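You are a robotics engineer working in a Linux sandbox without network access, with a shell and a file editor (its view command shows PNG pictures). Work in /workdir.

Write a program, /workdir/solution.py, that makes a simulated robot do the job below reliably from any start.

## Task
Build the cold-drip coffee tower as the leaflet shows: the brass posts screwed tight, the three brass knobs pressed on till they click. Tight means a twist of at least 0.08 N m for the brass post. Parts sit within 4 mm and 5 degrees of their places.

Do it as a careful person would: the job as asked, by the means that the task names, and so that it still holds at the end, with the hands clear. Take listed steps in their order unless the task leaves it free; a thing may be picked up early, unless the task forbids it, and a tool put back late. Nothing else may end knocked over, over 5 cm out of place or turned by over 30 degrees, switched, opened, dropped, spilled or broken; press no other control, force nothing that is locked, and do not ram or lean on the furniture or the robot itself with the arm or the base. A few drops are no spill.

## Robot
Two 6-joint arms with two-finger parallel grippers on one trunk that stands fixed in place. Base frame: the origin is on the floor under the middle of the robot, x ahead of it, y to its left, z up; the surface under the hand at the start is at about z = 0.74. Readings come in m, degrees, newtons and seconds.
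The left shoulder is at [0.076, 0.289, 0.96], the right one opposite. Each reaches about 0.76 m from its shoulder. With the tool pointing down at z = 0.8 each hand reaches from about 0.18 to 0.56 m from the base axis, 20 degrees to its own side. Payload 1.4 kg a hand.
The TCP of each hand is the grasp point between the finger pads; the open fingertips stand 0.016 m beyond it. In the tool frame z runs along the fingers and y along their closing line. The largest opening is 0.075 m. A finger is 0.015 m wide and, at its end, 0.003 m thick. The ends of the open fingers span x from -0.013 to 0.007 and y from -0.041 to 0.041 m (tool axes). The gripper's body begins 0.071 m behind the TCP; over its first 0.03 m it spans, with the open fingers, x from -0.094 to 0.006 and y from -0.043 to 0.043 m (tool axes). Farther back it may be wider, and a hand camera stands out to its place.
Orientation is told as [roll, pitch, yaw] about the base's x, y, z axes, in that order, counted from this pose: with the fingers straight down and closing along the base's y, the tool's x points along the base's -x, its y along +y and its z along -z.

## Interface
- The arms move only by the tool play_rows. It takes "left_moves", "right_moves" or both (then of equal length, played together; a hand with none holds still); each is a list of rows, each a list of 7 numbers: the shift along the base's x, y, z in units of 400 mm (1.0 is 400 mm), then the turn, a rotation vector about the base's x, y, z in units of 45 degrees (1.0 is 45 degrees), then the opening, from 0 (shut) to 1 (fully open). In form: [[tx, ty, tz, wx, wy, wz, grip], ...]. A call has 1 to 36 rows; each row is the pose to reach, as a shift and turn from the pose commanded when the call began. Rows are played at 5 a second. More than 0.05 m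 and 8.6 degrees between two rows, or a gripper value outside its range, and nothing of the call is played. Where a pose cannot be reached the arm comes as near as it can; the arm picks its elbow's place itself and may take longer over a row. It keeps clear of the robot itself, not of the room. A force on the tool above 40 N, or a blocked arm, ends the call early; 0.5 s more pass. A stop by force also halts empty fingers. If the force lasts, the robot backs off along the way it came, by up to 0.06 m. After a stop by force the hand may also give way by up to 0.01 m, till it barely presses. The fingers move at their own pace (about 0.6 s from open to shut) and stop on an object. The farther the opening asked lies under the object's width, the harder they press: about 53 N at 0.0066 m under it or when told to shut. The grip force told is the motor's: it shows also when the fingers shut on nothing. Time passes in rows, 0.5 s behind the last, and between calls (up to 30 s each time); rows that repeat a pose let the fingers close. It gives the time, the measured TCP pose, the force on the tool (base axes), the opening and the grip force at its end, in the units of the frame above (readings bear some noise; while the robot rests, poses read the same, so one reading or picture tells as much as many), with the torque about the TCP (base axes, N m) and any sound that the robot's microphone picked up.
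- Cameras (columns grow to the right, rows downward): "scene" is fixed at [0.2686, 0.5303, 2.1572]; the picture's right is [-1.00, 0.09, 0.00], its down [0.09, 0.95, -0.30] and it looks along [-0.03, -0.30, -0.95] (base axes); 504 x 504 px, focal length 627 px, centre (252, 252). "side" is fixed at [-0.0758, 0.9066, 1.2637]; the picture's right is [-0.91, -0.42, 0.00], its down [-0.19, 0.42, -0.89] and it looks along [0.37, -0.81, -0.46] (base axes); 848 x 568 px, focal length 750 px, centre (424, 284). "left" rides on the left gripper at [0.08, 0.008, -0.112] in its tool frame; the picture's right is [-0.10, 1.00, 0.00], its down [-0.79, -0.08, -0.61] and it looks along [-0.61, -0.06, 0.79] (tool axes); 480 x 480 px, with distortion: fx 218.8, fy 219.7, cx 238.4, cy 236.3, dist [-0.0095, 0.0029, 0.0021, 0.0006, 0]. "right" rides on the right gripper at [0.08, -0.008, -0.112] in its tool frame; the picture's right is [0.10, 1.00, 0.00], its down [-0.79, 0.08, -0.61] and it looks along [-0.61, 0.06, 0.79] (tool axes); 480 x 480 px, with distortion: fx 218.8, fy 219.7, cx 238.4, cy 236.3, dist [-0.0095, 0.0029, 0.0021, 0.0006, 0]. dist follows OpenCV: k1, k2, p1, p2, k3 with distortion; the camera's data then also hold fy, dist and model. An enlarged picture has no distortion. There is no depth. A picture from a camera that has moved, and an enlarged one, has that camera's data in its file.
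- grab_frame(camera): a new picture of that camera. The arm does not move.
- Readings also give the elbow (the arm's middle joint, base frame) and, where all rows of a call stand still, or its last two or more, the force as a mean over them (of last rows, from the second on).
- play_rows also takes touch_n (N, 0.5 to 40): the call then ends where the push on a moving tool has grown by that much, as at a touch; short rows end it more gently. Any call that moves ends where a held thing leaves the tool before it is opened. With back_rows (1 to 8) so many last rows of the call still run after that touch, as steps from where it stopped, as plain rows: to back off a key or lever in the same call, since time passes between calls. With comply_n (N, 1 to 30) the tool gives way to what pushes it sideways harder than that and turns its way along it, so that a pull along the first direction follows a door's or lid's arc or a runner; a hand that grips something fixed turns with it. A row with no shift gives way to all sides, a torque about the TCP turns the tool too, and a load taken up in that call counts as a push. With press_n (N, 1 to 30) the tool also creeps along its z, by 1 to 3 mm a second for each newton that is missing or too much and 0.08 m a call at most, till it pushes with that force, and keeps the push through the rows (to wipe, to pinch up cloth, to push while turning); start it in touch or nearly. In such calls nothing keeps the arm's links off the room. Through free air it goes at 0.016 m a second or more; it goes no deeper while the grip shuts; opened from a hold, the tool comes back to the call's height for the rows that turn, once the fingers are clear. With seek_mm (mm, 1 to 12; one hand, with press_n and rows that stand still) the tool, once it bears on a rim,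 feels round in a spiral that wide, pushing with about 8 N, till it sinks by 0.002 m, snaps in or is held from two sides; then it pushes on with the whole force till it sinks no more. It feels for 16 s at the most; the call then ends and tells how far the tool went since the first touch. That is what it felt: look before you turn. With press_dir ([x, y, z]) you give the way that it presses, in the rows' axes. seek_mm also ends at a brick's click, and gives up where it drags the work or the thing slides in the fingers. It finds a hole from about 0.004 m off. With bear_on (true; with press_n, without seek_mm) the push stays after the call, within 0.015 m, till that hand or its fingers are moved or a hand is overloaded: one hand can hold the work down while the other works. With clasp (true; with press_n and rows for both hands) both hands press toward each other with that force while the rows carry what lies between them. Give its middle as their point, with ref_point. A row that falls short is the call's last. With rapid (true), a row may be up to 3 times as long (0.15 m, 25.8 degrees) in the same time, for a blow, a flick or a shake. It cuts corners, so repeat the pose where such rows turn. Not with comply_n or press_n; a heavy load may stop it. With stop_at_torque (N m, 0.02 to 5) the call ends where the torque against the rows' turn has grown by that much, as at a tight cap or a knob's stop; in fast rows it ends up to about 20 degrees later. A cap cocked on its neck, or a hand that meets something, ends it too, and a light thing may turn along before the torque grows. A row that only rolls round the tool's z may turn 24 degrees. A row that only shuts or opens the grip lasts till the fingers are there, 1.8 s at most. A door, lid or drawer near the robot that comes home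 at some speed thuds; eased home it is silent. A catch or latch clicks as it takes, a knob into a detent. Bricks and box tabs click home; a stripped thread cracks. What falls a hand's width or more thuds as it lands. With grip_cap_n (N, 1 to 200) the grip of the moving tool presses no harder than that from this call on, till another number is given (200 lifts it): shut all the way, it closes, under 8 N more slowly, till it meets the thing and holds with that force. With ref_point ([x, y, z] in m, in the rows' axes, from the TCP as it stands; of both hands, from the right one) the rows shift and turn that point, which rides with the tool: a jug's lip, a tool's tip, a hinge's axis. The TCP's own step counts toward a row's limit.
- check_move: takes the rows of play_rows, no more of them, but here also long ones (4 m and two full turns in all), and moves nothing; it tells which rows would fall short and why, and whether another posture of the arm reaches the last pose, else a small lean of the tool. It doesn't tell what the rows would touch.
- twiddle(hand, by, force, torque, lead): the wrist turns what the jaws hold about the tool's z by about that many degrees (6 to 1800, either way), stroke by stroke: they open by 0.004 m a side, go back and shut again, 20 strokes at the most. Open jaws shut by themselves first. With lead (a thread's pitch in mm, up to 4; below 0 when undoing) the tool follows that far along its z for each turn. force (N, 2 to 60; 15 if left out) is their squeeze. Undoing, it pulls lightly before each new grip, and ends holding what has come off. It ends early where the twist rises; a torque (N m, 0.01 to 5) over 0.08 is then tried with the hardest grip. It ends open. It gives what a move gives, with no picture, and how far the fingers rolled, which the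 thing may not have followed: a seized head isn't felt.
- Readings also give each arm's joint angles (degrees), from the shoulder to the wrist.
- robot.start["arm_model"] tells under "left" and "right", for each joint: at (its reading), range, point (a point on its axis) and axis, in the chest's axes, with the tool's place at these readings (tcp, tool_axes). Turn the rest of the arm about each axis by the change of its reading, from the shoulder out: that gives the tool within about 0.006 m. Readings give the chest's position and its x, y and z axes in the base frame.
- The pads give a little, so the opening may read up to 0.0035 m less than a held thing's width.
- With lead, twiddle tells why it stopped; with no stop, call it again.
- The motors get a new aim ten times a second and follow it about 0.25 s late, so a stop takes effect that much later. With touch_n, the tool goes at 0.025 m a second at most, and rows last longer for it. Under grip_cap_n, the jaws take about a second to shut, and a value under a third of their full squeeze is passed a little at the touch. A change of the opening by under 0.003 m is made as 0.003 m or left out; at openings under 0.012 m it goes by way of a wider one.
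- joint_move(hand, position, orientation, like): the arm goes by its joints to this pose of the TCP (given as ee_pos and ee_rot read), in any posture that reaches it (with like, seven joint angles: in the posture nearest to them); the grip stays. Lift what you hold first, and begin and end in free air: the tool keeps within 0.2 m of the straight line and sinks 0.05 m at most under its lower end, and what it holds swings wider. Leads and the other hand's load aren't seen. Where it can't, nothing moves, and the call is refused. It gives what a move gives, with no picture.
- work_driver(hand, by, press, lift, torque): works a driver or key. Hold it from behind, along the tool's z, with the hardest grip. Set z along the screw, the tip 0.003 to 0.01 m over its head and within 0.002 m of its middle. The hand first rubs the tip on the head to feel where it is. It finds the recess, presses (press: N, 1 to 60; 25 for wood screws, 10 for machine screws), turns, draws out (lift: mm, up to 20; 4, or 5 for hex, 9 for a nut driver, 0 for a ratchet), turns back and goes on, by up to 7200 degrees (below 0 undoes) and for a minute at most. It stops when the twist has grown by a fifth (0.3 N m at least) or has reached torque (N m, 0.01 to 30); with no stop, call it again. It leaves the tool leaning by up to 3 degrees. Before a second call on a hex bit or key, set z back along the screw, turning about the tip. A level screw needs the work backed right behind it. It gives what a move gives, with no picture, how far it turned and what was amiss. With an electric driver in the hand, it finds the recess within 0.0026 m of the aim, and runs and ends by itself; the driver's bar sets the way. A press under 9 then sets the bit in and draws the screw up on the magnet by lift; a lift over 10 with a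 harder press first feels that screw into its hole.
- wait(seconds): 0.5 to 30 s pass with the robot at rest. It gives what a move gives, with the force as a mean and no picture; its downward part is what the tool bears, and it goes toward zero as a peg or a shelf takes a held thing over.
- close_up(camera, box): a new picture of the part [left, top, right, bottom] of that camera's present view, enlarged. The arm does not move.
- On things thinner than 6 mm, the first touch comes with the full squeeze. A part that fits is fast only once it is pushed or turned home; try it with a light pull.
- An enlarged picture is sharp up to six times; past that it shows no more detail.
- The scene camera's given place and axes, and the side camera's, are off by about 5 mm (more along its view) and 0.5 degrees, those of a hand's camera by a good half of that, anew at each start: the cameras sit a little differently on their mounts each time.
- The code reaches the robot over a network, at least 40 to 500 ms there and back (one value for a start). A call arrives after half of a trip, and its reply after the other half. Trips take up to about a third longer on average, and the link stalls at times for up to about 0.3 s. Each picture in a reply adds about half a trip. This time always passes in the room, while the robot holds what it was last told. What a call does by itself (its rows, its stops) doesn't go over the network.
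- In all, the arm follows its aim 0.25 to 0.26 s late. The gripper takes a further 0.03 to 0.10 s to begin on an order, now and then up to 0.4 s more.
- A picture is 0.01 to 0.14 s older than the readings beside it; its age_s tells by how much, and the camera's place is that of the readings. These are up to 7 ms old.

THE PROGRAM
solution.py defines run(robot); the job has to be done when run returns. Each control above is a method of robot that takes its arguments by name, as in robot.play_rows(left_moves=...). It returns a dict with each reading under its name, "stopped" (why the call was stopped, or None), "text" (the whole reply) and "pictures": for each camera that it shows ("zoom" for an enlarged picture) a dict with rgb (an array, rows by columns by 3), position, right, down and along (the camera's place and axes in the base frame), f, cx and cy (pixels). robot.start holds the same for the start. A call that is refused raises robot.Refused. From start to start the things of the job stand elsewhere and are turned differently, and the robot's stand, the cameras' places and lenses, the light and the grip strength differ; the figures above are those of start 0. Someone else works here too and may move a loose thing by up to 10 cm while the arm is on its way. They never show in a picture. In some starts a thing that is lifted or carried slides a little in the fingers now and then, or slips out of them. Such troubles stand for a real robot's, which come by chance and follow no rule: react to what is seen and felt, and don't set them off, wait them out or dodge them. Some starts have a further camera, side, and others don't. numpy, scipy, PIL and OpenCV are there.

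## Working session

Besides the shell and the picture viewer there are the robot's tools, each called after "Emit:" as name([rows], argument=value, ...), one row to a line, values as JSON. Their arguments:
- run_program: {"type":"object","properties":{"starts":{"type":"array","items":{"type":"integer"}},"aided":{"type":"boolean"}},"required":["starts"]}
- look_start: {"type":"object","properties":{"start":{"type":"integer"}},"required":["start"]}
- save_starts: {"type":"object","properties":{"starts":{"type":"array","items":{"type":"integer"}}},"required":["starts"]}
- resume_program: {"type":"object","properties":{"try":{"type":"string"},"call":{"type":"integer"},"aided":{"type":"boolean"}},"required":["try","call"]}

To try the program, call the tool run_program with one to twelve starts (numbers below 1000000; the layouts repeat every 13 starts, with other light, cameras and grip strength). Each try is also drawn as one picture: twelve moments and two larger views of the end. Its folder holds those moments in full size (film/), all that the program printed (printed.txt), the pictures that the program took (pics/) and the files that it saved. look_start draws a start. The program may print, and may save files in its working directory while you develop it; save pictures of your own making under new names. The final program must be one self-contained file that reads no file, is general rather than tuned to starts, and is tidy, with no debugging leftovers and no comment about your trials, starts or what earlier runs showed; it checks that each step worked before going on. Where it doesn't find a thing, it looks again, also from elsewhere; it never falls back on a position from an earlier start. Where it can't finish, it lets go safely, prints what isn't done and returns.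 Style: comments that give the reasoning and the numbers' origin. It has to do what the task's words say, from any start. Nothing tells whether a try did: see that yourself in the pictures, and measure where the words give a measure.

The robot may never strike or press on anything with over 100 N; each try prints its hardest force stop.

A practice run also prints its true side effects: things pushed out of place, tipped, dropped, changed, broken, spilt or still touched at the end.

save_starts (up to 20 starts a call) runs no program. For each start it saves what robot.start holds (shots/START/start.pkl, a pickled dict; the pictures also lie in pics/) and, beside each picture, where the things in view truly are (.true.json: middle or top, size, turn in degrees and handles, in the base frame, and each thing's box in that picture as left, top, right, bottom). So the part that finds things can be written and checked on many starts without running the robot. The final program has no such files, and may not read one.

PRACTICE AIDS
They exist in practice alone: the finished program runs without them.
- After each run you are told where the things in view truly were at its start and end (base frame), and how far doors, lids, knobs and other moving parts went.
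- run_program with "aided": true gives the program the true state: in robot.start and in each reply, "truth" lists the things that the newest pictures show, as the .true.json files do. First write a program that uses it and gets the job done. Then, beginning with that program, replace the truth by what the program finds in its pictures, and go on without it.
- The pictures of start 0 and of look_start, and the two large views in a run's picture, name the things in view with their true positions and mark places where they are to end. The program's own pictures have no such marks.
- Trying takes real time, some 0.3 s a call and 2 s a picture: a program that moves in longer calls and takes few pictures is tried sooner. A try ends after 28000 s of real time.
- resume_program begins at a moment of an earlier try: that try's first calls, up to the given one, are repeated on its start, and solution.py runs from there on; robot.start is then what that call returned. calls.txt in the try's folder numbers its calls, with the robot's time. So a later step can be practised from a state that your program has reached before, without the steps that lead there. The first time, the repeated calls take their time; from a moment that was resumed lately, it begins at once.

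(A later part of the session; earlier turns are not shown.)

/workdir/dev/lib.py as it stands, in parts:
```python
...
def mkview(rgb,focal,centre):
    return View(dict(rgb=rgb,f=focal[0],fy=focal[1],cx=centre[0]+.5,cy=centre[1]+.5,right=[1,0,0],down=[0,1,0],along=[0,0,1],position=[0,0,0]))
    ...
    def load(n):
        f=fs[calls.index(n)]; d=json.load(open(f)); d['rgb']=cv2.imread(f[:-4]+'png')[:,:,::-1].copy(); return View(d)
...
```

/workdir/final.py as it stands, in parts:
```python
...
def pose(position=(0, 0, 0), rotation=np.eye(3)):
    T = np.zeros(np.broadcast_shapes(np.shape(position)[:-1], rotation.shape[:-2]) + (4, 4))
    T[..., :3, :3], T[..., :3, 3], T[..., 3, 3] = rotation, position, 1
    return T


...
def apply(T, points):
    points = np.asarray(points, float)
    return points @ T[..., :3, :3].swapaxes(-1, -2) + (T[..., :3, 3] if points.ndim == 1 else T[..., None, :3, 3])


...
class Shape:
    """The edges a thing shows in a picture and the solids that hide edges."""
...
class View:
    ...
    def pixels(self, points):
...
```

```bash
cd /workdir; for f in runs/0{24,26,29,30,32}_start*/log.txt; do awk -v r=$(echo $f | cut -c6-17) '/PICK/{p=$0} /gripped|lifted|travel|SET DOWN/{l=$0} /SETBACK Lost.*(slipped|has lost)/{print r, substr(p,1,60), "|", substr(l,1,50); d=1} /found/&&d&&!/lean 0 /{print "      ",$0} /checkpoint/{d=0}' $f; done | cut -c1-170; echo; grep -h "SLID" runs/0{30,32}*/log.txt | head; echo; grep -h "  held" runs/0{29,30,32}*/log.txt | awk '{print}' | python3 -c "
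import sys,re
for l in sys.stdin:
    m=re.search(r'held (.*?) ([\d.]+) \[(.*)\] w ([\d.]+)',l)
    W={'brass post':15,'black post':15,'carafe':58,'dark shelf':22,'cup':56,'screen':13,'pale shelf':27,'knob':18,'tank':58,'lid':18}
    if abs(W[m[1]]-float(m[4])-1.2)>2.5: print(l.strip())
" | head -20
```

```text
024_start54/ [485 876] PICK carafe right cost 0.99 tilt 30 tip 33 [ 325.9 | [499 906] travel right [426.01 -38.02 937.76] gap 
       [576 980] found black post [291.64 160.73 754.  ] [(1.17, True)]
       [576 980] found knob [561.95 -59.27 740.  ] [(1.04, True)]
       [576 980] found pale shelf [528.91 362.59 740.  ] [(1.0, True)]
       [576 980] found dark shelf [537.49 193.28 740.  ] [(0.98, True)]
       [576 980] found knob [280.2  -85.88 740.  ] [(0.98, True)]
       [576 980] found lid [ 492.31 -379.15  740.  ] [(0.87, True)]
       [576 980] found screen [ 329.56 -197.07  740.  ] [(0.86, True)]
       [576 980] found knob [ 273.71 -231.76  740.  ] [(0.86, True)]
       [576 980] found cup [ 461.97 -200.82  740.  ] [(0.77, True)]
       [576 980] found black post [332.1  259.92 754.  ] [(0.76, True)]
       [576 980] found black post [309.28 213.36 754.  ] [(0.68, True)]
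       [576 980] found tank [ 560.97 -247.29  740.  ] [(0.6, False)]
       [576 980] found carafe [641.95 151.89 740.  ] [(0.32, True)]
       [660 1091] found black post [294.53 166.43 754.  ] [(1.22, True)]
       [660 1091] found pale shelf [527.06 366.   740.  ] [(0.99, True)]
       [660 1091] found dark shelf [537.07 196.52 740.  ] [(0.98, True)]
       [660 1091] found knob [570.7  -62.82 740.  ] [(0.96, True)]
       [660 1091] found black post [335.56 258.15 754.  ] [(0.93, True)]
       [660 1091] found lid [ 499.15 -375.72  740.  ] [(0.9, True)]
       [660 1091] found knob [282.15 -81.82 740.  ] [(0.83, False)]
       [660 1091] found knob [ 276.6  -230.79  740.  ] [(0.81, True)]
       [660 1091] found screen [ 331.87 -194.6   740.  ] [(0.8, True)]
       [660 1091] found cup [ 464.89 -199.08  740.  ] [(0.76, True)]
       [660 1091] found black post [312.79 211.47 754.  ] [(0.76, True)]
       [660 1091] found tank [ 560.98 -247.3   740.  ] [(0.64, False)]
       [660 1091] found carafe [ 359.34 -134.14  740.  ] [(0.23, True)]
       [742 1200] found black post [292.24 161.74 754.  ] [(1.18, True)]
       [742 1200] found knob [561.81 -60.06 740.  ] [(1.02, True)]
       [742 1200] found knob [280.44 -85.6  740.  ] [(1.0, True)]
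       [742 1200] found pale shelf [528.86 361.69 740.  ] [(1.0, True)]
       [742 1200] found dark shelf [536.67 192.57 740.  ] [(0.98, True)]
       [742 1200] found lid [ 492.81 -379.82  740.  ] [(0.86, True)]
       [742 1200] found knob [ 273.84 -231.53  740.  ] [(0.85, True)]
       [742 1200] found screen [ 329.83 -196.98  740.  ] [(0.85, True)]
       [742 1200] found cup [ 462.62 -200.96  740.  ] [(0.78, True)]
       [742 1200] found black post [331.96 259.1  754.  ] [(0.7, True)]
       [742 1200] found black post [309.12 212.53 754.  ] [(0.63, True)]
       [742 1200] found tank [ 560.98 -247.28  740.  ] [(0.61, False)]
       [742 1200] found carafe [626.26 160.4  740.  ] [(0.26, True)]
       [828 1306] found black post [292.47 162.36 754.  ] [(1.15, True)]
       [828 1306] found knob [280.   -78.51 740.  ] [(1.07, True)]
       [828 1306] found pale shelf [529.88 362.46 740.  ] [(1.01, True)]
       [828 1306] found dark shelf [538.57 193.23 740.  ] [(0.98, True)]
       [828 1306] found lid [ 497.77 -376.91  740.  ] [(0.87, True)]
       [828 1306] found knob [ 274.87 -230.86  740.  ] [(0.85, True)]
       [828 1306] found screen [ 330.78 -196.18  740.  ] [(0.83, True)]
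       [828 1306] found cup [ 463.32 -200.52  740.  ] [(0.79, True)]
       [828 1306] found knob [567.61 -65.15 740.  ] [(0.76, True)]
       [828 1306] found black post [333.09 259.81 754.  ] [(0.75, True)]
       [828 1306] found black post [310.17 213.29 754.  ] [(0.66, True)]
       [828 1306] found tank [ 560.98 -247.28  740.  ] [(0.62, False)]
       [828 1306] found carafe [671.18 133.5  740.  ] [(0.22, False)]
       [913 1419] found black post [294.66 166.18 754.  ] [(1.2, True)]
       [913 1419] found knob [279.33 -80.51 740.  ] [(1.02, True)]
       [913 1419] found pale shelf [527.02 366.   740.  ] [(1.0, True)]
       [913 1419] found dark shelf [536.98 196.49 740.  ] [(0.98, True)]
       [913 1419] found knob [570.75 -62.6  740.  ] [(0.97, True)]
       [913 1419] found lid [ 499.37 -375.39  740.  ] [(0.9, True)]
       [913 1419] found black post [335.25 257.98 754.  ] [(0.88, True)]
       [913 1419] found knob [ 276.78 -230.48  740.  ] [(0.84, True)]
       [913 1419] found screen [ 332.07 -194.45  740.  ] [(0.82, True)]
       [913 1419] found black post [312.49 211.37 754.  ] [(0.81, True)]
       [913 1419] found cup [ 465.68 -198.95  740.  ] [(0.77, True)]
       [913 1419] found tank [ 560.99 -247.29  740.  ] [(0.63, False)]
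       [992 1503] found black post [291.6  159.44 754.  ] [(1.12, True)]
       [992 1503] found knob [564.05 -68.34 740.  ] [(1.06, True)]
       [992 1503] found pale shelf [527.82 361.9  740.  ] [(0.99, True)]
       [992 1503] found dark shelf [537.17 192.36 740.  ] [(0.97, True)]
       [992 1503] found knob [ 273.01 -232.45  740.  ] [(0.87, True)]
       [992 1503] found lid [ 491.4  -380.29  740.  ] [(0.87, True)]
       [992 1503] found screen [ 328.96 -197.94  740.  ] [(0.8, True)]
       [992 1503] found cup [ 461.33 -201.77  740.  ] [(0.76, True)]
       [992 1503] found black post [331.28 259.52 754.  ] [(0.76, True)]
       [992 1503] found black post [308.47 212.99 754.  ] [(0.74, True)]
       [992 1503] found tank [ 560.97 -247.28  740.  ] [(0.62, False)]
       [992 1503] found knob [282.15 -81.8  740.  ] [(0.53, False)]
       [1066 1588] found black post [290.55 162.24 754.  ] [(1.23, True)]
       [1066 1588] found knob [281.4  -80.97 740.  ] [(1.07, True)]
       [1066 1588] found pale shelf [530.69 361.13 740.  ] [(0.99, True)]
       [1066 1588] found dark shelf [539.46 192.16 740.  ] [(0.98, True)]
       [1066 1588] found lid [ 498.23 -376.66  740.  ] [(0.9, True)]
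       [1066 1588] found knob [ 276.01 -230.84  740.  ] [(0.88, True)]
       [1066 1588] found screen [ 331.41 -195.63  740.  ] [(0.81, True)]
       [1066 1588] found knob [569.14 -64.32 740.  ] [(0.8, True)]
       [1066 1588] found cup [ 464.  -200.1  740. ] [(0.77, True)]
       [1066 1588] found black post [334.25 258.6  754.  ] [(0.76, True)]
       [1066 1588] found black post [311.26 212.04 754.  ] [(0.69, True)]
       [1066 1588] found tank [ 560.98 -247.28  740.  ] [(0.63, False)]
       [1066 1588] found carafe [ 364.26 -116.97  740.  ] [(0.22, True)]
024_start62/ [1104 1459] PICK knob right cost 1.71 tilt 52 tip 5 [ 556.45 | [1118 1485] travel right [491.14 142.01 984.19] ga
       [1198 1549] found lid [ 571.21 -161.1   740.  ] [(1.13, True)]
       [1198 1549] found knob [ 560.9  -268.27  740.  ] [(0.8, True)]
       [1198 1549] found tank [ 473.1  -306.44  740.  ] [(0.68, True)]
       [1198 1549] found knob [719.94  77.31 740.  ] [(0.67, True)]
026_start69/ [985 1612] PICK pale shelf left cost 0.43 tilt 30 [607.61 33 | [998 1638] travel left [428.87 -25.86 986.08] gap 
026_start70/ [463 812] PICK carafe right cost 0.76 tilt 30 [ 620.73 -242. | [475 831]   gripped F [ 1.2  0.  -0.4] M [0.02 0.0
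       [553 904] found carafe [ 569.52 -254.63  768.47] lean 90 yaw 13 [(0.41, False)]
026_start75/ [675 963] PICK dark shelf left cost 0.66 tilt 38 [655.47 240 | [688 980] travel left [471.1   78.72 909.31] gap 3
029_start101 [836 1375] PICK pale shelf left cost 1.44 tilt 38 [667.36 44 | [853 1401] travel left [509.18 133.79 988.42] gap 
029_start101 [1059 1665] PICK knob right cost 0.69 tilt 38 [ 548.29 -243. | [1071 1691]   gripped F [ 3.8  0.9 -0.4] M [0.   0
       [1153 1772] found knob [ 553.85 -230.49  748.88] lean 90 yaw 31 [(0.84, True)]
029_start81/ [569 875] PICK carafe left cost 0.83 tilt 30 [ 390.51 -153.2 | [578 888]   gripped F [-0.6  3.2  0.9] M [-0.09 -0
030_start123 [776 1140] PICK black post right cost 0.34 tilt 22 [269.31 1 | [786 1157]   gripped F [ 0.4  0.  -0.1] M [-0.01  
032_start145 [944 1496] PICK knob right cost 0.67 tilt 38 [584.19 -62.05  | [958 1517] travel right [386.39 -18.   991.68] gap
       [1033 1592] found knob [ 571.21 -148.63  748.88] lean 90 yaw -1 [(0.8, True)]
032_start146 [304 418] PICK brass post left cost 0.27 tilt 22 [479.72 297 | [314 435]   lifted F [-0.4 -0.6 -2.7] M [ 0.02 -0.
       [387 488] found brass post [449.92 244.94 747.42] lean 90 yaw -128 [(0.51, False)]

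[726 1093] !! SLID 0.55 0.71 [  0.74  -0.07 -26.39  -0.21  -0.99   0.  ]
[823 1312] !! SLID 0.59 0.83 [  1.22  -0.11 -13.72   0.     0.03   0.02]
[305 485] !! SLID 0.5 0.73 [ -0.9   -0.05 -23.81  -0.07   0.27  -0.  ]
[153 276] !! SLID 0.57 0.8 [ -0.35  -0.13 -26.42  -0.19  -0.23  -0.  ]
```

```bash
cd /workdir; cat dev/an74.py | head -20; grep -n "def tumbled" -A3 src/a_geom.py; grep -n "def lean_of" -A3 src/a_geom.py; grep -n "YAWS =" src/*.py; sed -n '/def refine/,$p' src/c_vision.py; cat dev/m_drop.py
```

```text
exec(open('/workdir/dev/lib.py').read())
def cams(f):
    out=[]
    for c in pickle.load(open(f,'rb')):
        s=[]
        for rgb,focal,centre,P,p in c:
            v=mkview(rgb,focal,centre); v.rgb=rgb; v.pose=P; s.append((v,p))
        out.append(s)
    return out
if __name__=='__main__':
    run=sys.argv[1]; C=cams(f'runs/{run}/{sys.argv[2]}.pkl'); tb=[T for k,T in truth(int(run.split('start')[1])) if k=='base'][0]
    for s in C:
        table=table_tint([v for v,_ in s]); print('table',table)
        for m,T,k,v in detect(s,{BASE:1},[],np.full(CELLS,TABLE)):
            own=tints(v.colours(v.pixels(apply(inv(v.pose)@T,BASE.probes))[None])[0],table)
            print(' %.2f'%m,'off %.0f'%(apart(T,tb)*1e3),np.median(own,0))
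        for v,p in s:
            if (abs(p-tb[:3,3])[:,:2].max(1)<.1).any():
                print('  true tint',np.median(tints(v.colours(v.pixels(apply(inv(v.pose)@tb,BASE.probes))[None])[0],table),0))
99:def tumbled(T):
100-    return lean_of(T) > 45 * DEG
101-
102-
95:def lean_of(T):
96-    return np.arccos(np.clip(T[..., 2, 2], -1, 1))
97-
98-
    def refine(self, shape, T, leeway, cover=(), spans=(3, 2, 1, 0.6, 0.4), prior=None):
        """Draw the shape onto the picture's edges, searching `spans` mm round by
        round.  The columns of `leeway` are its likely departures from `prior`."""
        prior = T if prior is None else prior
        # Blur and shading make things look a fraction of a pixel stouter or thinner.  This
        # swell is a seventh unknown; else a thin post would seem millimetres nearer or farther.
        doubt = 0.04 * MM + 0.25 * abs(T[2, 3]) / self.focal[0]
        stiffness, swell = block_diag(inv(leeway @ leeway.T), doubt ** -2), 0.0
        for span in spans:
            points, weights, u, normals = self.edges(shape, T, cover)
            if len(points) < 12:
                return Fit(T, leeway)
            outward = unit(points * (1, 1, 0))

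            def across(T, swell):
                """How far each edge point lies along its normal."""
                return ((self.pixels(apply(T, points + swell * outward)) - u) * normals).sum(1)
            scale = self.focal[0] * MM / apply(T, points)[:, 2]  # pixels per mm
            span = np.maximum(span * scale, 1.5)
            place, strength = self.nearest_edges(u, normals, span)
            slope = np.stack([across(T @ nudge(d[:6]), d[6]) for d in 1e-5 * np.eye(7)], 1) / 1e-5
            # An edge is good to 0.15 mm and 0.4 pixels; four neighbours count as one.
            trust = weights * strength ** 2 / (4 * ((0.15 * scale) ** 2 + 0.4 ** 2))
            for _ in range(4):
                error = place - across(T, swell)
                w = trust / (1 + (2 * error / span) ** 2) ** 2
                information = slope.T @ (slope * w[:, None])
                step = np.linalg.solve(information + stiffness,
                                       slope.T @ (w * error) - stiffness @ np.r_[offset(prior, T), swell])
                T, swell = T @ nudge(step[:6]), np.clip(swell + step[6], -0.4 * MM, 0.4 * MM)
        shared = information[:6, 6]
        information = information[:6, :6] - np.outer(shared, shared) / (information + stiffness)[6, 6]
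        support = strength * np.exp(-0.5 * (error / np.maximum(0.3 * scale, 1)) ** 2)
        return Fit(T, leeway, np.average(support, weights=weights), information)

    def strengths(self, stride):
        """Per sector of direction, how much of an edge (0 to 1) each pixel is."""
        if stride not in self.known_strengths:
            image = cv2.GaussianBlur(np.log(self.rgb + np.float32(30)), (0, 0), 0.6 * stride)
            image = 2 * image - image.mean(-1, keepdims=True)
            dx, dy = (cv2.Sobel(image, -1, *order) * stride / 8 for order in ((1, 0), (0, 1)))
            angles = np.arange(8, dtype=np.float32)[:, None, None] * np.float32(np.pi / 8)
            xx, xy, yy = ((a * b).mean(-1) for a, b in ((dx, dx), (dx, dy), (dy, dy)))
            size = np.sqrt(abs(xx * np.cos(angles) ** 2 + xy * np.sin(2 * angles) + yy * np.sin(angles) ** 2))
            across = np.maximum(size - np.roll(size, 4, axis=0), 0)
            self.known_strengths[stride] = across / (across + 0.03)
        return self.known_strengths[stride]

    def sweep(self, shape, T, reach, cover=(), count=1):
        """Slide the shape's edges over the picture by up to `reach` m.  Gives,
        for the best matches, the turn of the camera that brings it there."""
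        points, weights, u, normals = self.edges(shape, T, cover)
        if len(points) < 12:
            return []
        middle = apply(T, points).mean(0)
        scale = self.focal[0] / middle[2]
        stride = max(1, int(0.6 * MM * scale))
        reach = int(reach * scale / stride + 1) * stride
        sector = sectors(normals)
        votes = np.zeros((2 * reach // stride + 1,) * 2, np.float32)
        for k, strength in enumerate(self.strengths(stride)):
            strength = np.pad(strength, reach)
            for (x, y), w in zip(np.rint(u[sector == k]).astype(int), weights[sector == k]):
                votes += w * strength[y:y + 2 * reach + 1:stride, x:x + 2 * reach + 1:stride]
        turns = []
        for _ in range(count):
            y, x = np.unravel_index(votes.argmax(), votes.shape)
            cv2.circle(votes, (int(x), int(y)), max(2, int(2 * MM * scale / stride)), 0, -1)
            ray = middle / middle[2]
            moved = ray + np.r_[(np.array([x, y]) * stride - reach) / self.focal, 0]
            turns.append(pose(rotation=rot(np.cross(unit(ray), unit(moved)))))
        return turns

    def find(self, shape, T, reach, leeway, cover=(), count=3):
        """The best fit within about `reach` m, across the line of sight, of T.  Where
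        several look much alike, the one that strains the leeway least wins."""
        starts, points = [T], self.edges(shape, T, cover)[0]
        for turn in self.sweep(shape, T, reach, cover, count):
            # Of all ways to get there, take the likeliest under the leeway.
            middle = points.mean(0)
            u = self.pixels(apply(T, middle))
            slope = np.stack([self.pixels(apply(T @ nudge(d), middle)) - u for d in 1e-5 * leeway.T], 1)
            step = np.linalg.pinv(slope / 1e-5) @ (self.pixels(apply(turn @ T, middle)) - u)
            starts.append(T @ nudge(leeway @ step))
        fits = [self.refine(shape, start, leeway, cover, prior=T) for start in starts]
        return max(fits, key=lambda fit: fit.score - 0.008 * norm(inv(leeway) @ offset(T, fit.T)) ** 2)


def frame(view, points):
    """The square of the view round points in camera axes; enlarging is sharp up to six times."""
    u = np.clip(view.pixels(points), 0, view.size)
    half = np.clip(np.ptp(u, axis=0).max() / 2, view.size.min() / 12, view.size.min() / 2)
    middle = np.clip((u.min(0) + u.max(0)) / 2, half, view.size - half)
    return np.r_[middle - half, middle + half].astype(int).tolist()


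def truth_of(job,kind):
    r=job.robot.r.close_up(camera='scene',box=[0,0,504,504]); job.robot.n+=1
    names={'carafe':'glass carafe','cup':'grounds cup','screen':'drip screen','tank':'blue water tank','lid':'tank lid','knob':'brass knob'}
    for t in r.get('truth') or []:
        if t['name']==names.get(kind.name,kind.name): LOG('  TRUTH',{k:v for k,v in t.items() if k not in('box','handles','name')})
def run(robot):
    n=int(os.getcwd().split('start')[1]); rng=np.random.default_rng(n)
    names=['carafe','brass post','knob','cup','black post','tank','screen','lid']; names=[names[(n*3+k)%8] for k in range(5)]
    try:
        job=Job(Proxy(robot))
        for arm in job.arms: arm.jump(arm.solve(job.parking(arm))[0])
        job.persist(job.get_ready); res=[]
        for i,name in enumerate(names):
            kind=KIT[name]; CHECKPOINT(job,f'd{i}')
            def drop():
                parts=[p for p in job.loose if p.kind is kind and not tumbled(p.T)]
                if not parts: raise Lost('none')
                part=min(parts,key=lambda p:job.plan(p)[0]); job.pick(part); arm=job.held.arm; job.sight_held()
                spots=job.free_spots(part); T=arm.tool(); d=norm(spots[:,:2,3]-(part.T[:2,3]+job.base[:2,3])/2,axis=1)
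                for s in spots[np.argsort(d+rng.random(len(d))*.08)]:
                    G=turned(T,T[:3,3],arm.bearing(s[:3,3])-arm.bearing(T[:3,3])); G=pose(s[:3,3]+rng.uniform(.06,.16)*UP-(G@job.held.H)[:3,3])@G
                    if arm.solve(G)[1]>3*DEG: break
                job.travel(arm,G); way=heading(rng.random()*6.28)*.012
                Q=arm.solve(pose(np.outer(np.arange(1,6),way))@G)[0]; rows=arm.rows(Q); k=list(rows)[0]
                for r in rows[k][1:]: r[6]=min((job.held.width+4*MM)/FULL,1)
                arm.take(job.robot.play_rows(**rows)); arm.jump(arm.q); arm.grip(0); LOG('DROPPED',name,(G@job.held.H)[:3,3]*1e3)
            try: job.persist(drop)
            except Trouble as e: res.append(name+':nodrop'); job.leave(); continue
            state=[0]
            def right():
                if not state[0]: state[0]=1; raise Lost('dropped')
                truth_of(job,kind); CHECKPOINT(job,f'd{i}s{job.surveys-1}')
                parts=[p for p in job.loose if p.kind is kind]
                if len(parts)<kind.count: raise Lost('not all seen')
                part=max(parts,key=lambda p:(tumbled(p.T),-p.T[2,3],-min(apart(p.T,q) for q in [pose((9,9,9))]+[o for o in others])*-1))
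                state.append('%.0f'%(lean_of(part.T)/DEG))
                for _ in range(5):
                    poses=job.pick(part)
                    if poses is None:
                        job.sight_held(); job.set_down(rests(kind,job.free_spots(part)).reshape(-1,4,4)); return
                    job.set_down(poses); state.append('%.0f'%(lean_of(part.T)/DEG))
                raise Trouble('loop')
            others=[p.T for p in job.loose if p.kind is kind and p is not job.held.part]
            trouble=doubt=None
            for k in range(5):
                try:
                    if trouble: job.free_hands(trouble)
                    if doubt: job.fallen={kind}; job.survey()
                    doubt=None; right(); res.append(f'{name}:ok{k-1}:'+'>'.join(state[1:])); break
                except Trouble as e:
                    LOG('!! SETBACK',repr(e)); trouble=e; doubt=isinstance(e,Lost)
            else: res.append(f'{name}:FAIL:'+'>'.join(state[1:])); job.leave()
            LOG('RESULT',res[-1]); job.vain=[]
        print(res); job.leave()
    except Exception as e:
        LOG(traceback.format_exc()); print('CRASH',repr(e)[:200])
```

```bash
cd /workdir; cat > dev/an83.py <<'E'
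exec(open('/workdir/dev/lib.py').read())
def loadcams(f):
    out=[]
    for k,c in enumerate(pickle.load(open(f,'rb'))):
        S=[]
        for rgb,focal,centre,P,p in c:
            v=mkview(rgb,focal,centre); v.focal,v.centre,v.pose=focal,centre,P
            if k: v.cover=[(Shape(),np.eye(4))]
            S.append((v,p))
        out.append(S)
    return out
if __name__=='__main__':
    cams=loadcams(sys.argv[1]); at=np.array(eval(sys.argv[2])); ims=[]
    for c in cams:
        for v,p in c:
            if (abs(p-at)[:,:2].max(1)<.1).any():
                u=v.pixels(apply(inv(v.pose),at)); r=.09*v.focal[0]/norm(v.pose[:3,3]-at)
                ims.append(cv2.resize(cv2.getRectSubPix(v.rgb[:,:,::-1].copy(),(int(2*r),)*2,tuple(map(float,u))),(300,300)))
    ims+=[0*ims[0]]*(-len(ims)%4)
    cv2.imwrite('pics/a.png',np.vstack([np.hstack(ims[k:k+4]) for k in range(0,len(ims),4)]))
E
python3 dev/an83.py runs/032_start146/cams1.pkl "(.441,.305,.79)"
```

```text
(no output)
```

View /workdir/pics/a.png

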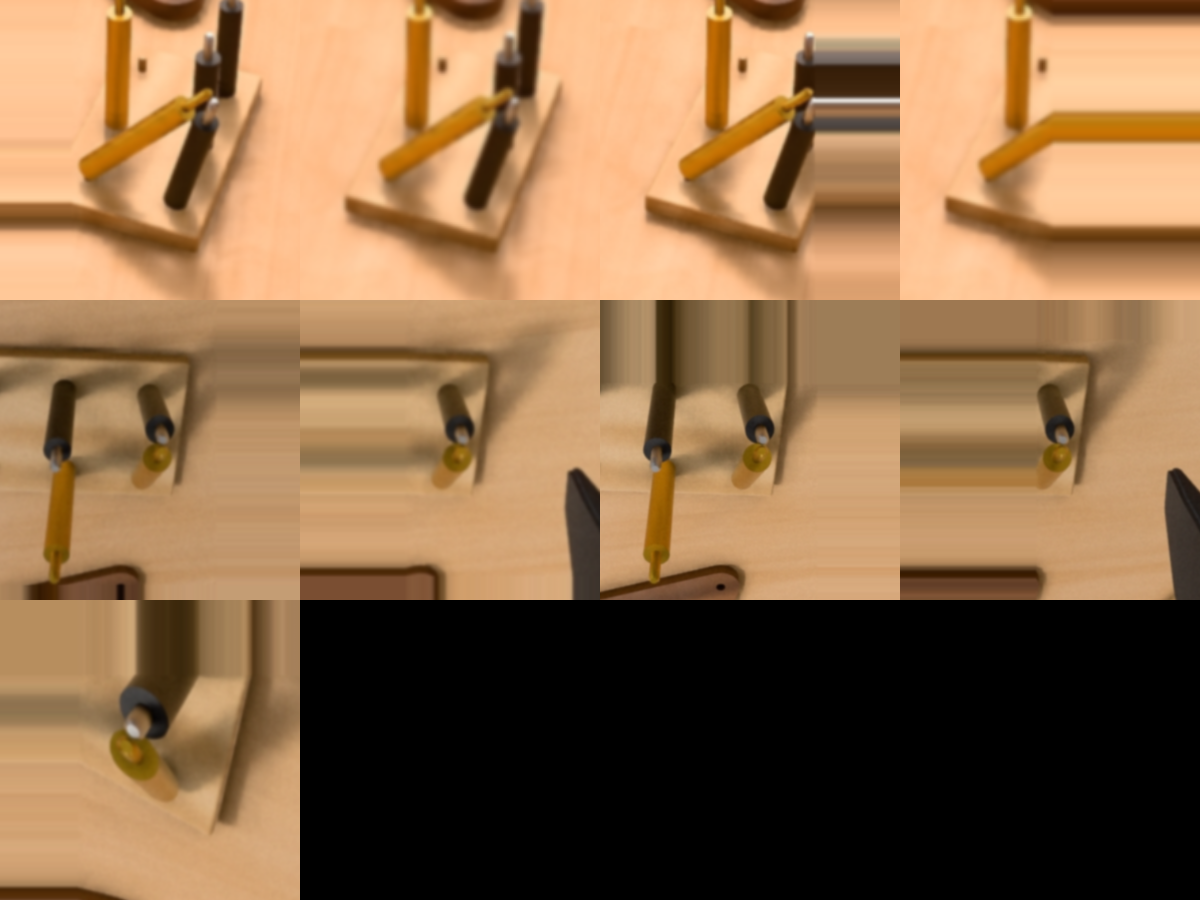

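```bash
cd /workdir; grep -h -A1 "DROPPED.*post" runs/025*/log.txt | grep DROPPED | head -4; grep -h "TRUTH" runs/025*/log.txt | grep -v "'yaw'" | head -3;  grep -h "TRUTH" runs/025*/log.txt | sed -n '1p;3p;9p;14p' | cut -c1-300; grep -h RESULT runs/02[578]*/log.txt | grep post | cut -d' ' -f4- | tr '\n' ';'; sed -n 1,130p src/a_geom.py | grep -n "^def \|^[A-Z]" | cut -c1-150 | tr '\n' ';'; cat mk.sh; grep -n "class Fit" -A12 src/c_vision.py
```

```text
[156 255] DROPPED black post [280.   120.   806.45]
[630 842] DROPPED brass post [510.  150.  862.7]
[399 657] DROPPED black post [440.   120.   817.55]
[788 1022] DROPPED brass post [520.   170.   835.91]
[229 309]   TRUTH {'centre': [0.187, 0.095, 0.747], 'size': [0.015, 0.015, 0.09], 'yaw': 59.0, 'tilt': 90, 'foot_top_z': [0.738, 0.757]}
[229 309]   TRUTH {'centre': [0.185, 0.198, 0.799], 'size': [0.015, 0.015, 0.09], 'yaw': -92.0, 'tilt': 0, 'foot_top_z': [0.754, 0.844]}
[313 414]   TRUTH {'centre': [0.185, 0.198, 0.799], 'size': [0.015, 0.015, 0.09], 'yaw': -92.0, 'tilt': 0, 'foot_top_z': [0.754, 0.844]}
[547 714]   TRUTH {'centre': [0.236, 0.027, 0.751], 'size': [0.048, 0.048, 0.021], 'yaw': 86.0, 'tilt': 0, 'foot_top_z': [0.74, 0.761]}
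black post:FAIL:90>90>90>90;brass post:FAIL:90>90>90>90;black post:ok0:0;brass post:FAIL:0>0>90>90;brass post:FAIL:90>90>90>90;black post:ok0:90>90>0;brass post:ok0:0;brass post:FAIL:90>90>90>90;black post:ok0:0;brass post:ok0:0;black post:ok0:0;3:Every part has a model of its edges, which is fitted to enlarged pictures.  The;7:Brass posts are turned till the twist shows, knobs pressed till the snap is heard.;8:After a setback the hands are freed, the table is searched anew and the step repeated.;22:MM = 0.001;23:DEG = np.pi / 180;24:UP = np.array([0.0, 0.0, 1.0]);25:DOWN = np.diag([-1.0, 1.0, -1.0])  # tool axes at roll = pitch = yaw = 0;26:YAWS, CORNER_TURNS = DEG * np.arange(0, 360, 10), DEG * np.arange(0, 360, 120);27:TABLE = 0.74  # given; the hands' calibration absorbs what is left over;45:def rot(vector):;52:def rotvec(matrix):;56:def pose(position=(0, 0, 0), rotation=np.eye(3)):;62:def upright(position=(0, 0, 0), yaw=0.0):;66:def apply(T, points):;71:def nudge(d):;76:def offset(A, B):;82:def raised(T, dz):;86:def turned(T, centre, yaw):;91:def yaw_of(T):;95:def lean_of(T):;99:def tumbled(T):;103:def levelled(T, z=None):;107:def wrap(angle, period=2 * np.pi):;111:def heading(yaw):;115:def tool_pose(position, yaw, tilt):;120:def unit(v):;124:def apart(A, B):;129:def cross(a, b):;#!/bin/bash
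cd /workdir; cat src/[a-f]_*.py dev/hook.py ${1:-dev/main.py} > solution.py; python3 -c "import solution"
python3 dev/names.py
19:class Fit:
20-    """A shape's pose in camera axes, the share of its edges (0 to 1) that the picture
21-    bears out, how firmly the picture fixes the pose, and the leeway that is left."""
22-
23-    def __init__(self, T, leeway, score=0.0, information=np.zeros((6, 6))):
24-        self.T, self.score, self.information = T, score, information
25-        self.leeway = np.linalg.cholesky(inv(information + inv(leeway @ leeway.T)))
26-
27-
28-class View:
29-    """A picture, with the means to lay a shape's edges over it."""
30-
31-    def __init__(self, picture):
```

```bash
cd /workdir; cat dev/ed.py; grep -n "tumbled(" src/*.py | cut -c1-140; grep -n "floor > TABLE\|kind.floor" src/*.py | cut -c1-140; sed -n 1,44p src/a_geom.py
```

```text
def sub(path, old, new, count=1):
    path='/workdir/src/'+path if '/' not in path else path
    s=open(path).read(); assert s.count(old)>=1,(path,old[:60]); open(path,'w').write(s.replace(old,new) if count==0 else s.replace(old,new,count))
def between(path, a, b, new):
    path='/workdir/src/'+path if '/' not in path else path
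    s=open(path).read(); i=s.index(a); j=s.index(b,i) if b else len(s); open(path,'w').write(s[:i]+new+s[j:])
src/a_geom.py:99:def tumbled(T):
src/b_shapes.py:171:        return self.side if tumbled(T) else self
src/c_vsurvey.py:37:    return circle(kind.extent(T) + 15 * MM, TABLE if tumbled(T) else T[2, 3], 16)[0] + (x, y, 0)
src/c_vsurvey.py:95:    share, gap = (0.6, 0) if tumbled(T) else (0.7, 0.012)  # a part that rolls comes to rest against another
src/f_job.py:54:        return RIGHTING[self.kind][0] if tumbled(self.T) else HANDLING[self.kind].width
src/f_job.py:59:        if not tumbled(T):
src/f_job.py:76:        self.lean, self.shape = lean_of(part.T) * tumbled(part.T), part.kind.look(part.T).shape
src/f_job.py:322:            LOG('found', kind.name, (T @ kind.centre)[:3, 3] * 1e3, 'lean %.0f yaw %.0f' % (lean_of(T) / DEG, np.arctan2(T[
src/f_job.py:408:            if tumbled(T):  # it may lean on something
src/f_job.py:414:        if tumbled(part.T):  # from afar its ends are easily mixed up
src/f_job.py:506:        if tumbled(part.T):
src/f_job.py:616:        on_table = not tumbled(part.T) and part.T[2, 3] < TABLE + RACK_TOP / 2
src/c_vsurvey.py:130:            for patch, rest in product(patches, kind.tumbles(YAWS) if down else [pose((kind.floor - TABLE) * UP)]):
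src/f_job.py:375:        self.rack = [part.T[:3, 3] for part in self.loose if part.kind.floor > TABLE]
src/f_job.py:411:                leeway = leeway_of(kind, reach, 3 * MM + (kind.floor - TABLE) / 3, 0.25 * DEG + lean_of(T) / 4, T=T)
"""Build the cold-drip coffee tower in the leaflet's order.

Every part has a model of its edges, which is fitted to enlarged pictures.  The
arms' readings are off by millimetres and degrees, so each arm is first calibrated
by looking at the tower's base.  A part is then found again from close by, gripped,
seen in the hand together with the tower, lowered gently and inspected in its place.
Brass posts are turned till the twist shows, knobs pressed till the snap is heard.
After a setback the hands are freed, the table is searched anew and the step repeated.
"""
from contextlib import suppress
from copy import copy
from itertools import combinations, product

import cv2
import numpy as np
from numpy.linalg import LinAlgError, inv, norm
from scipy.linalg import block_diag
from scipy.optimize import least_squares
from scipy.spatial import ConvexHull
from scipy.spatial.transform import Rotation

MM = 0.001
DEG = np.pi / 180
UP = np.array([0.0, 0.0, 1.0])
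DOWN = np.diag([-1.0, 1.0, -1.0])  # tool axes at roll = pitch = yaw = 0
YAWS, CORNER_TURNS = DEG * np.arange(0, 360, 10), DEG * np.arange(0, 360, 120)
TABLE = 0.74  # given; the hands' calibration absorbs what is left over


class Trouble(Exception):
    """A step did not work out."""


class Lost(Trouble):
    """A part is not where it should be."""


class TowerLost(Lost):
    """The tower is not where it should be."""


# --------------------------------------------------------------------- poses
# Poses are 4 x 4 matrices; most helpers also take whole arrays of them.
```

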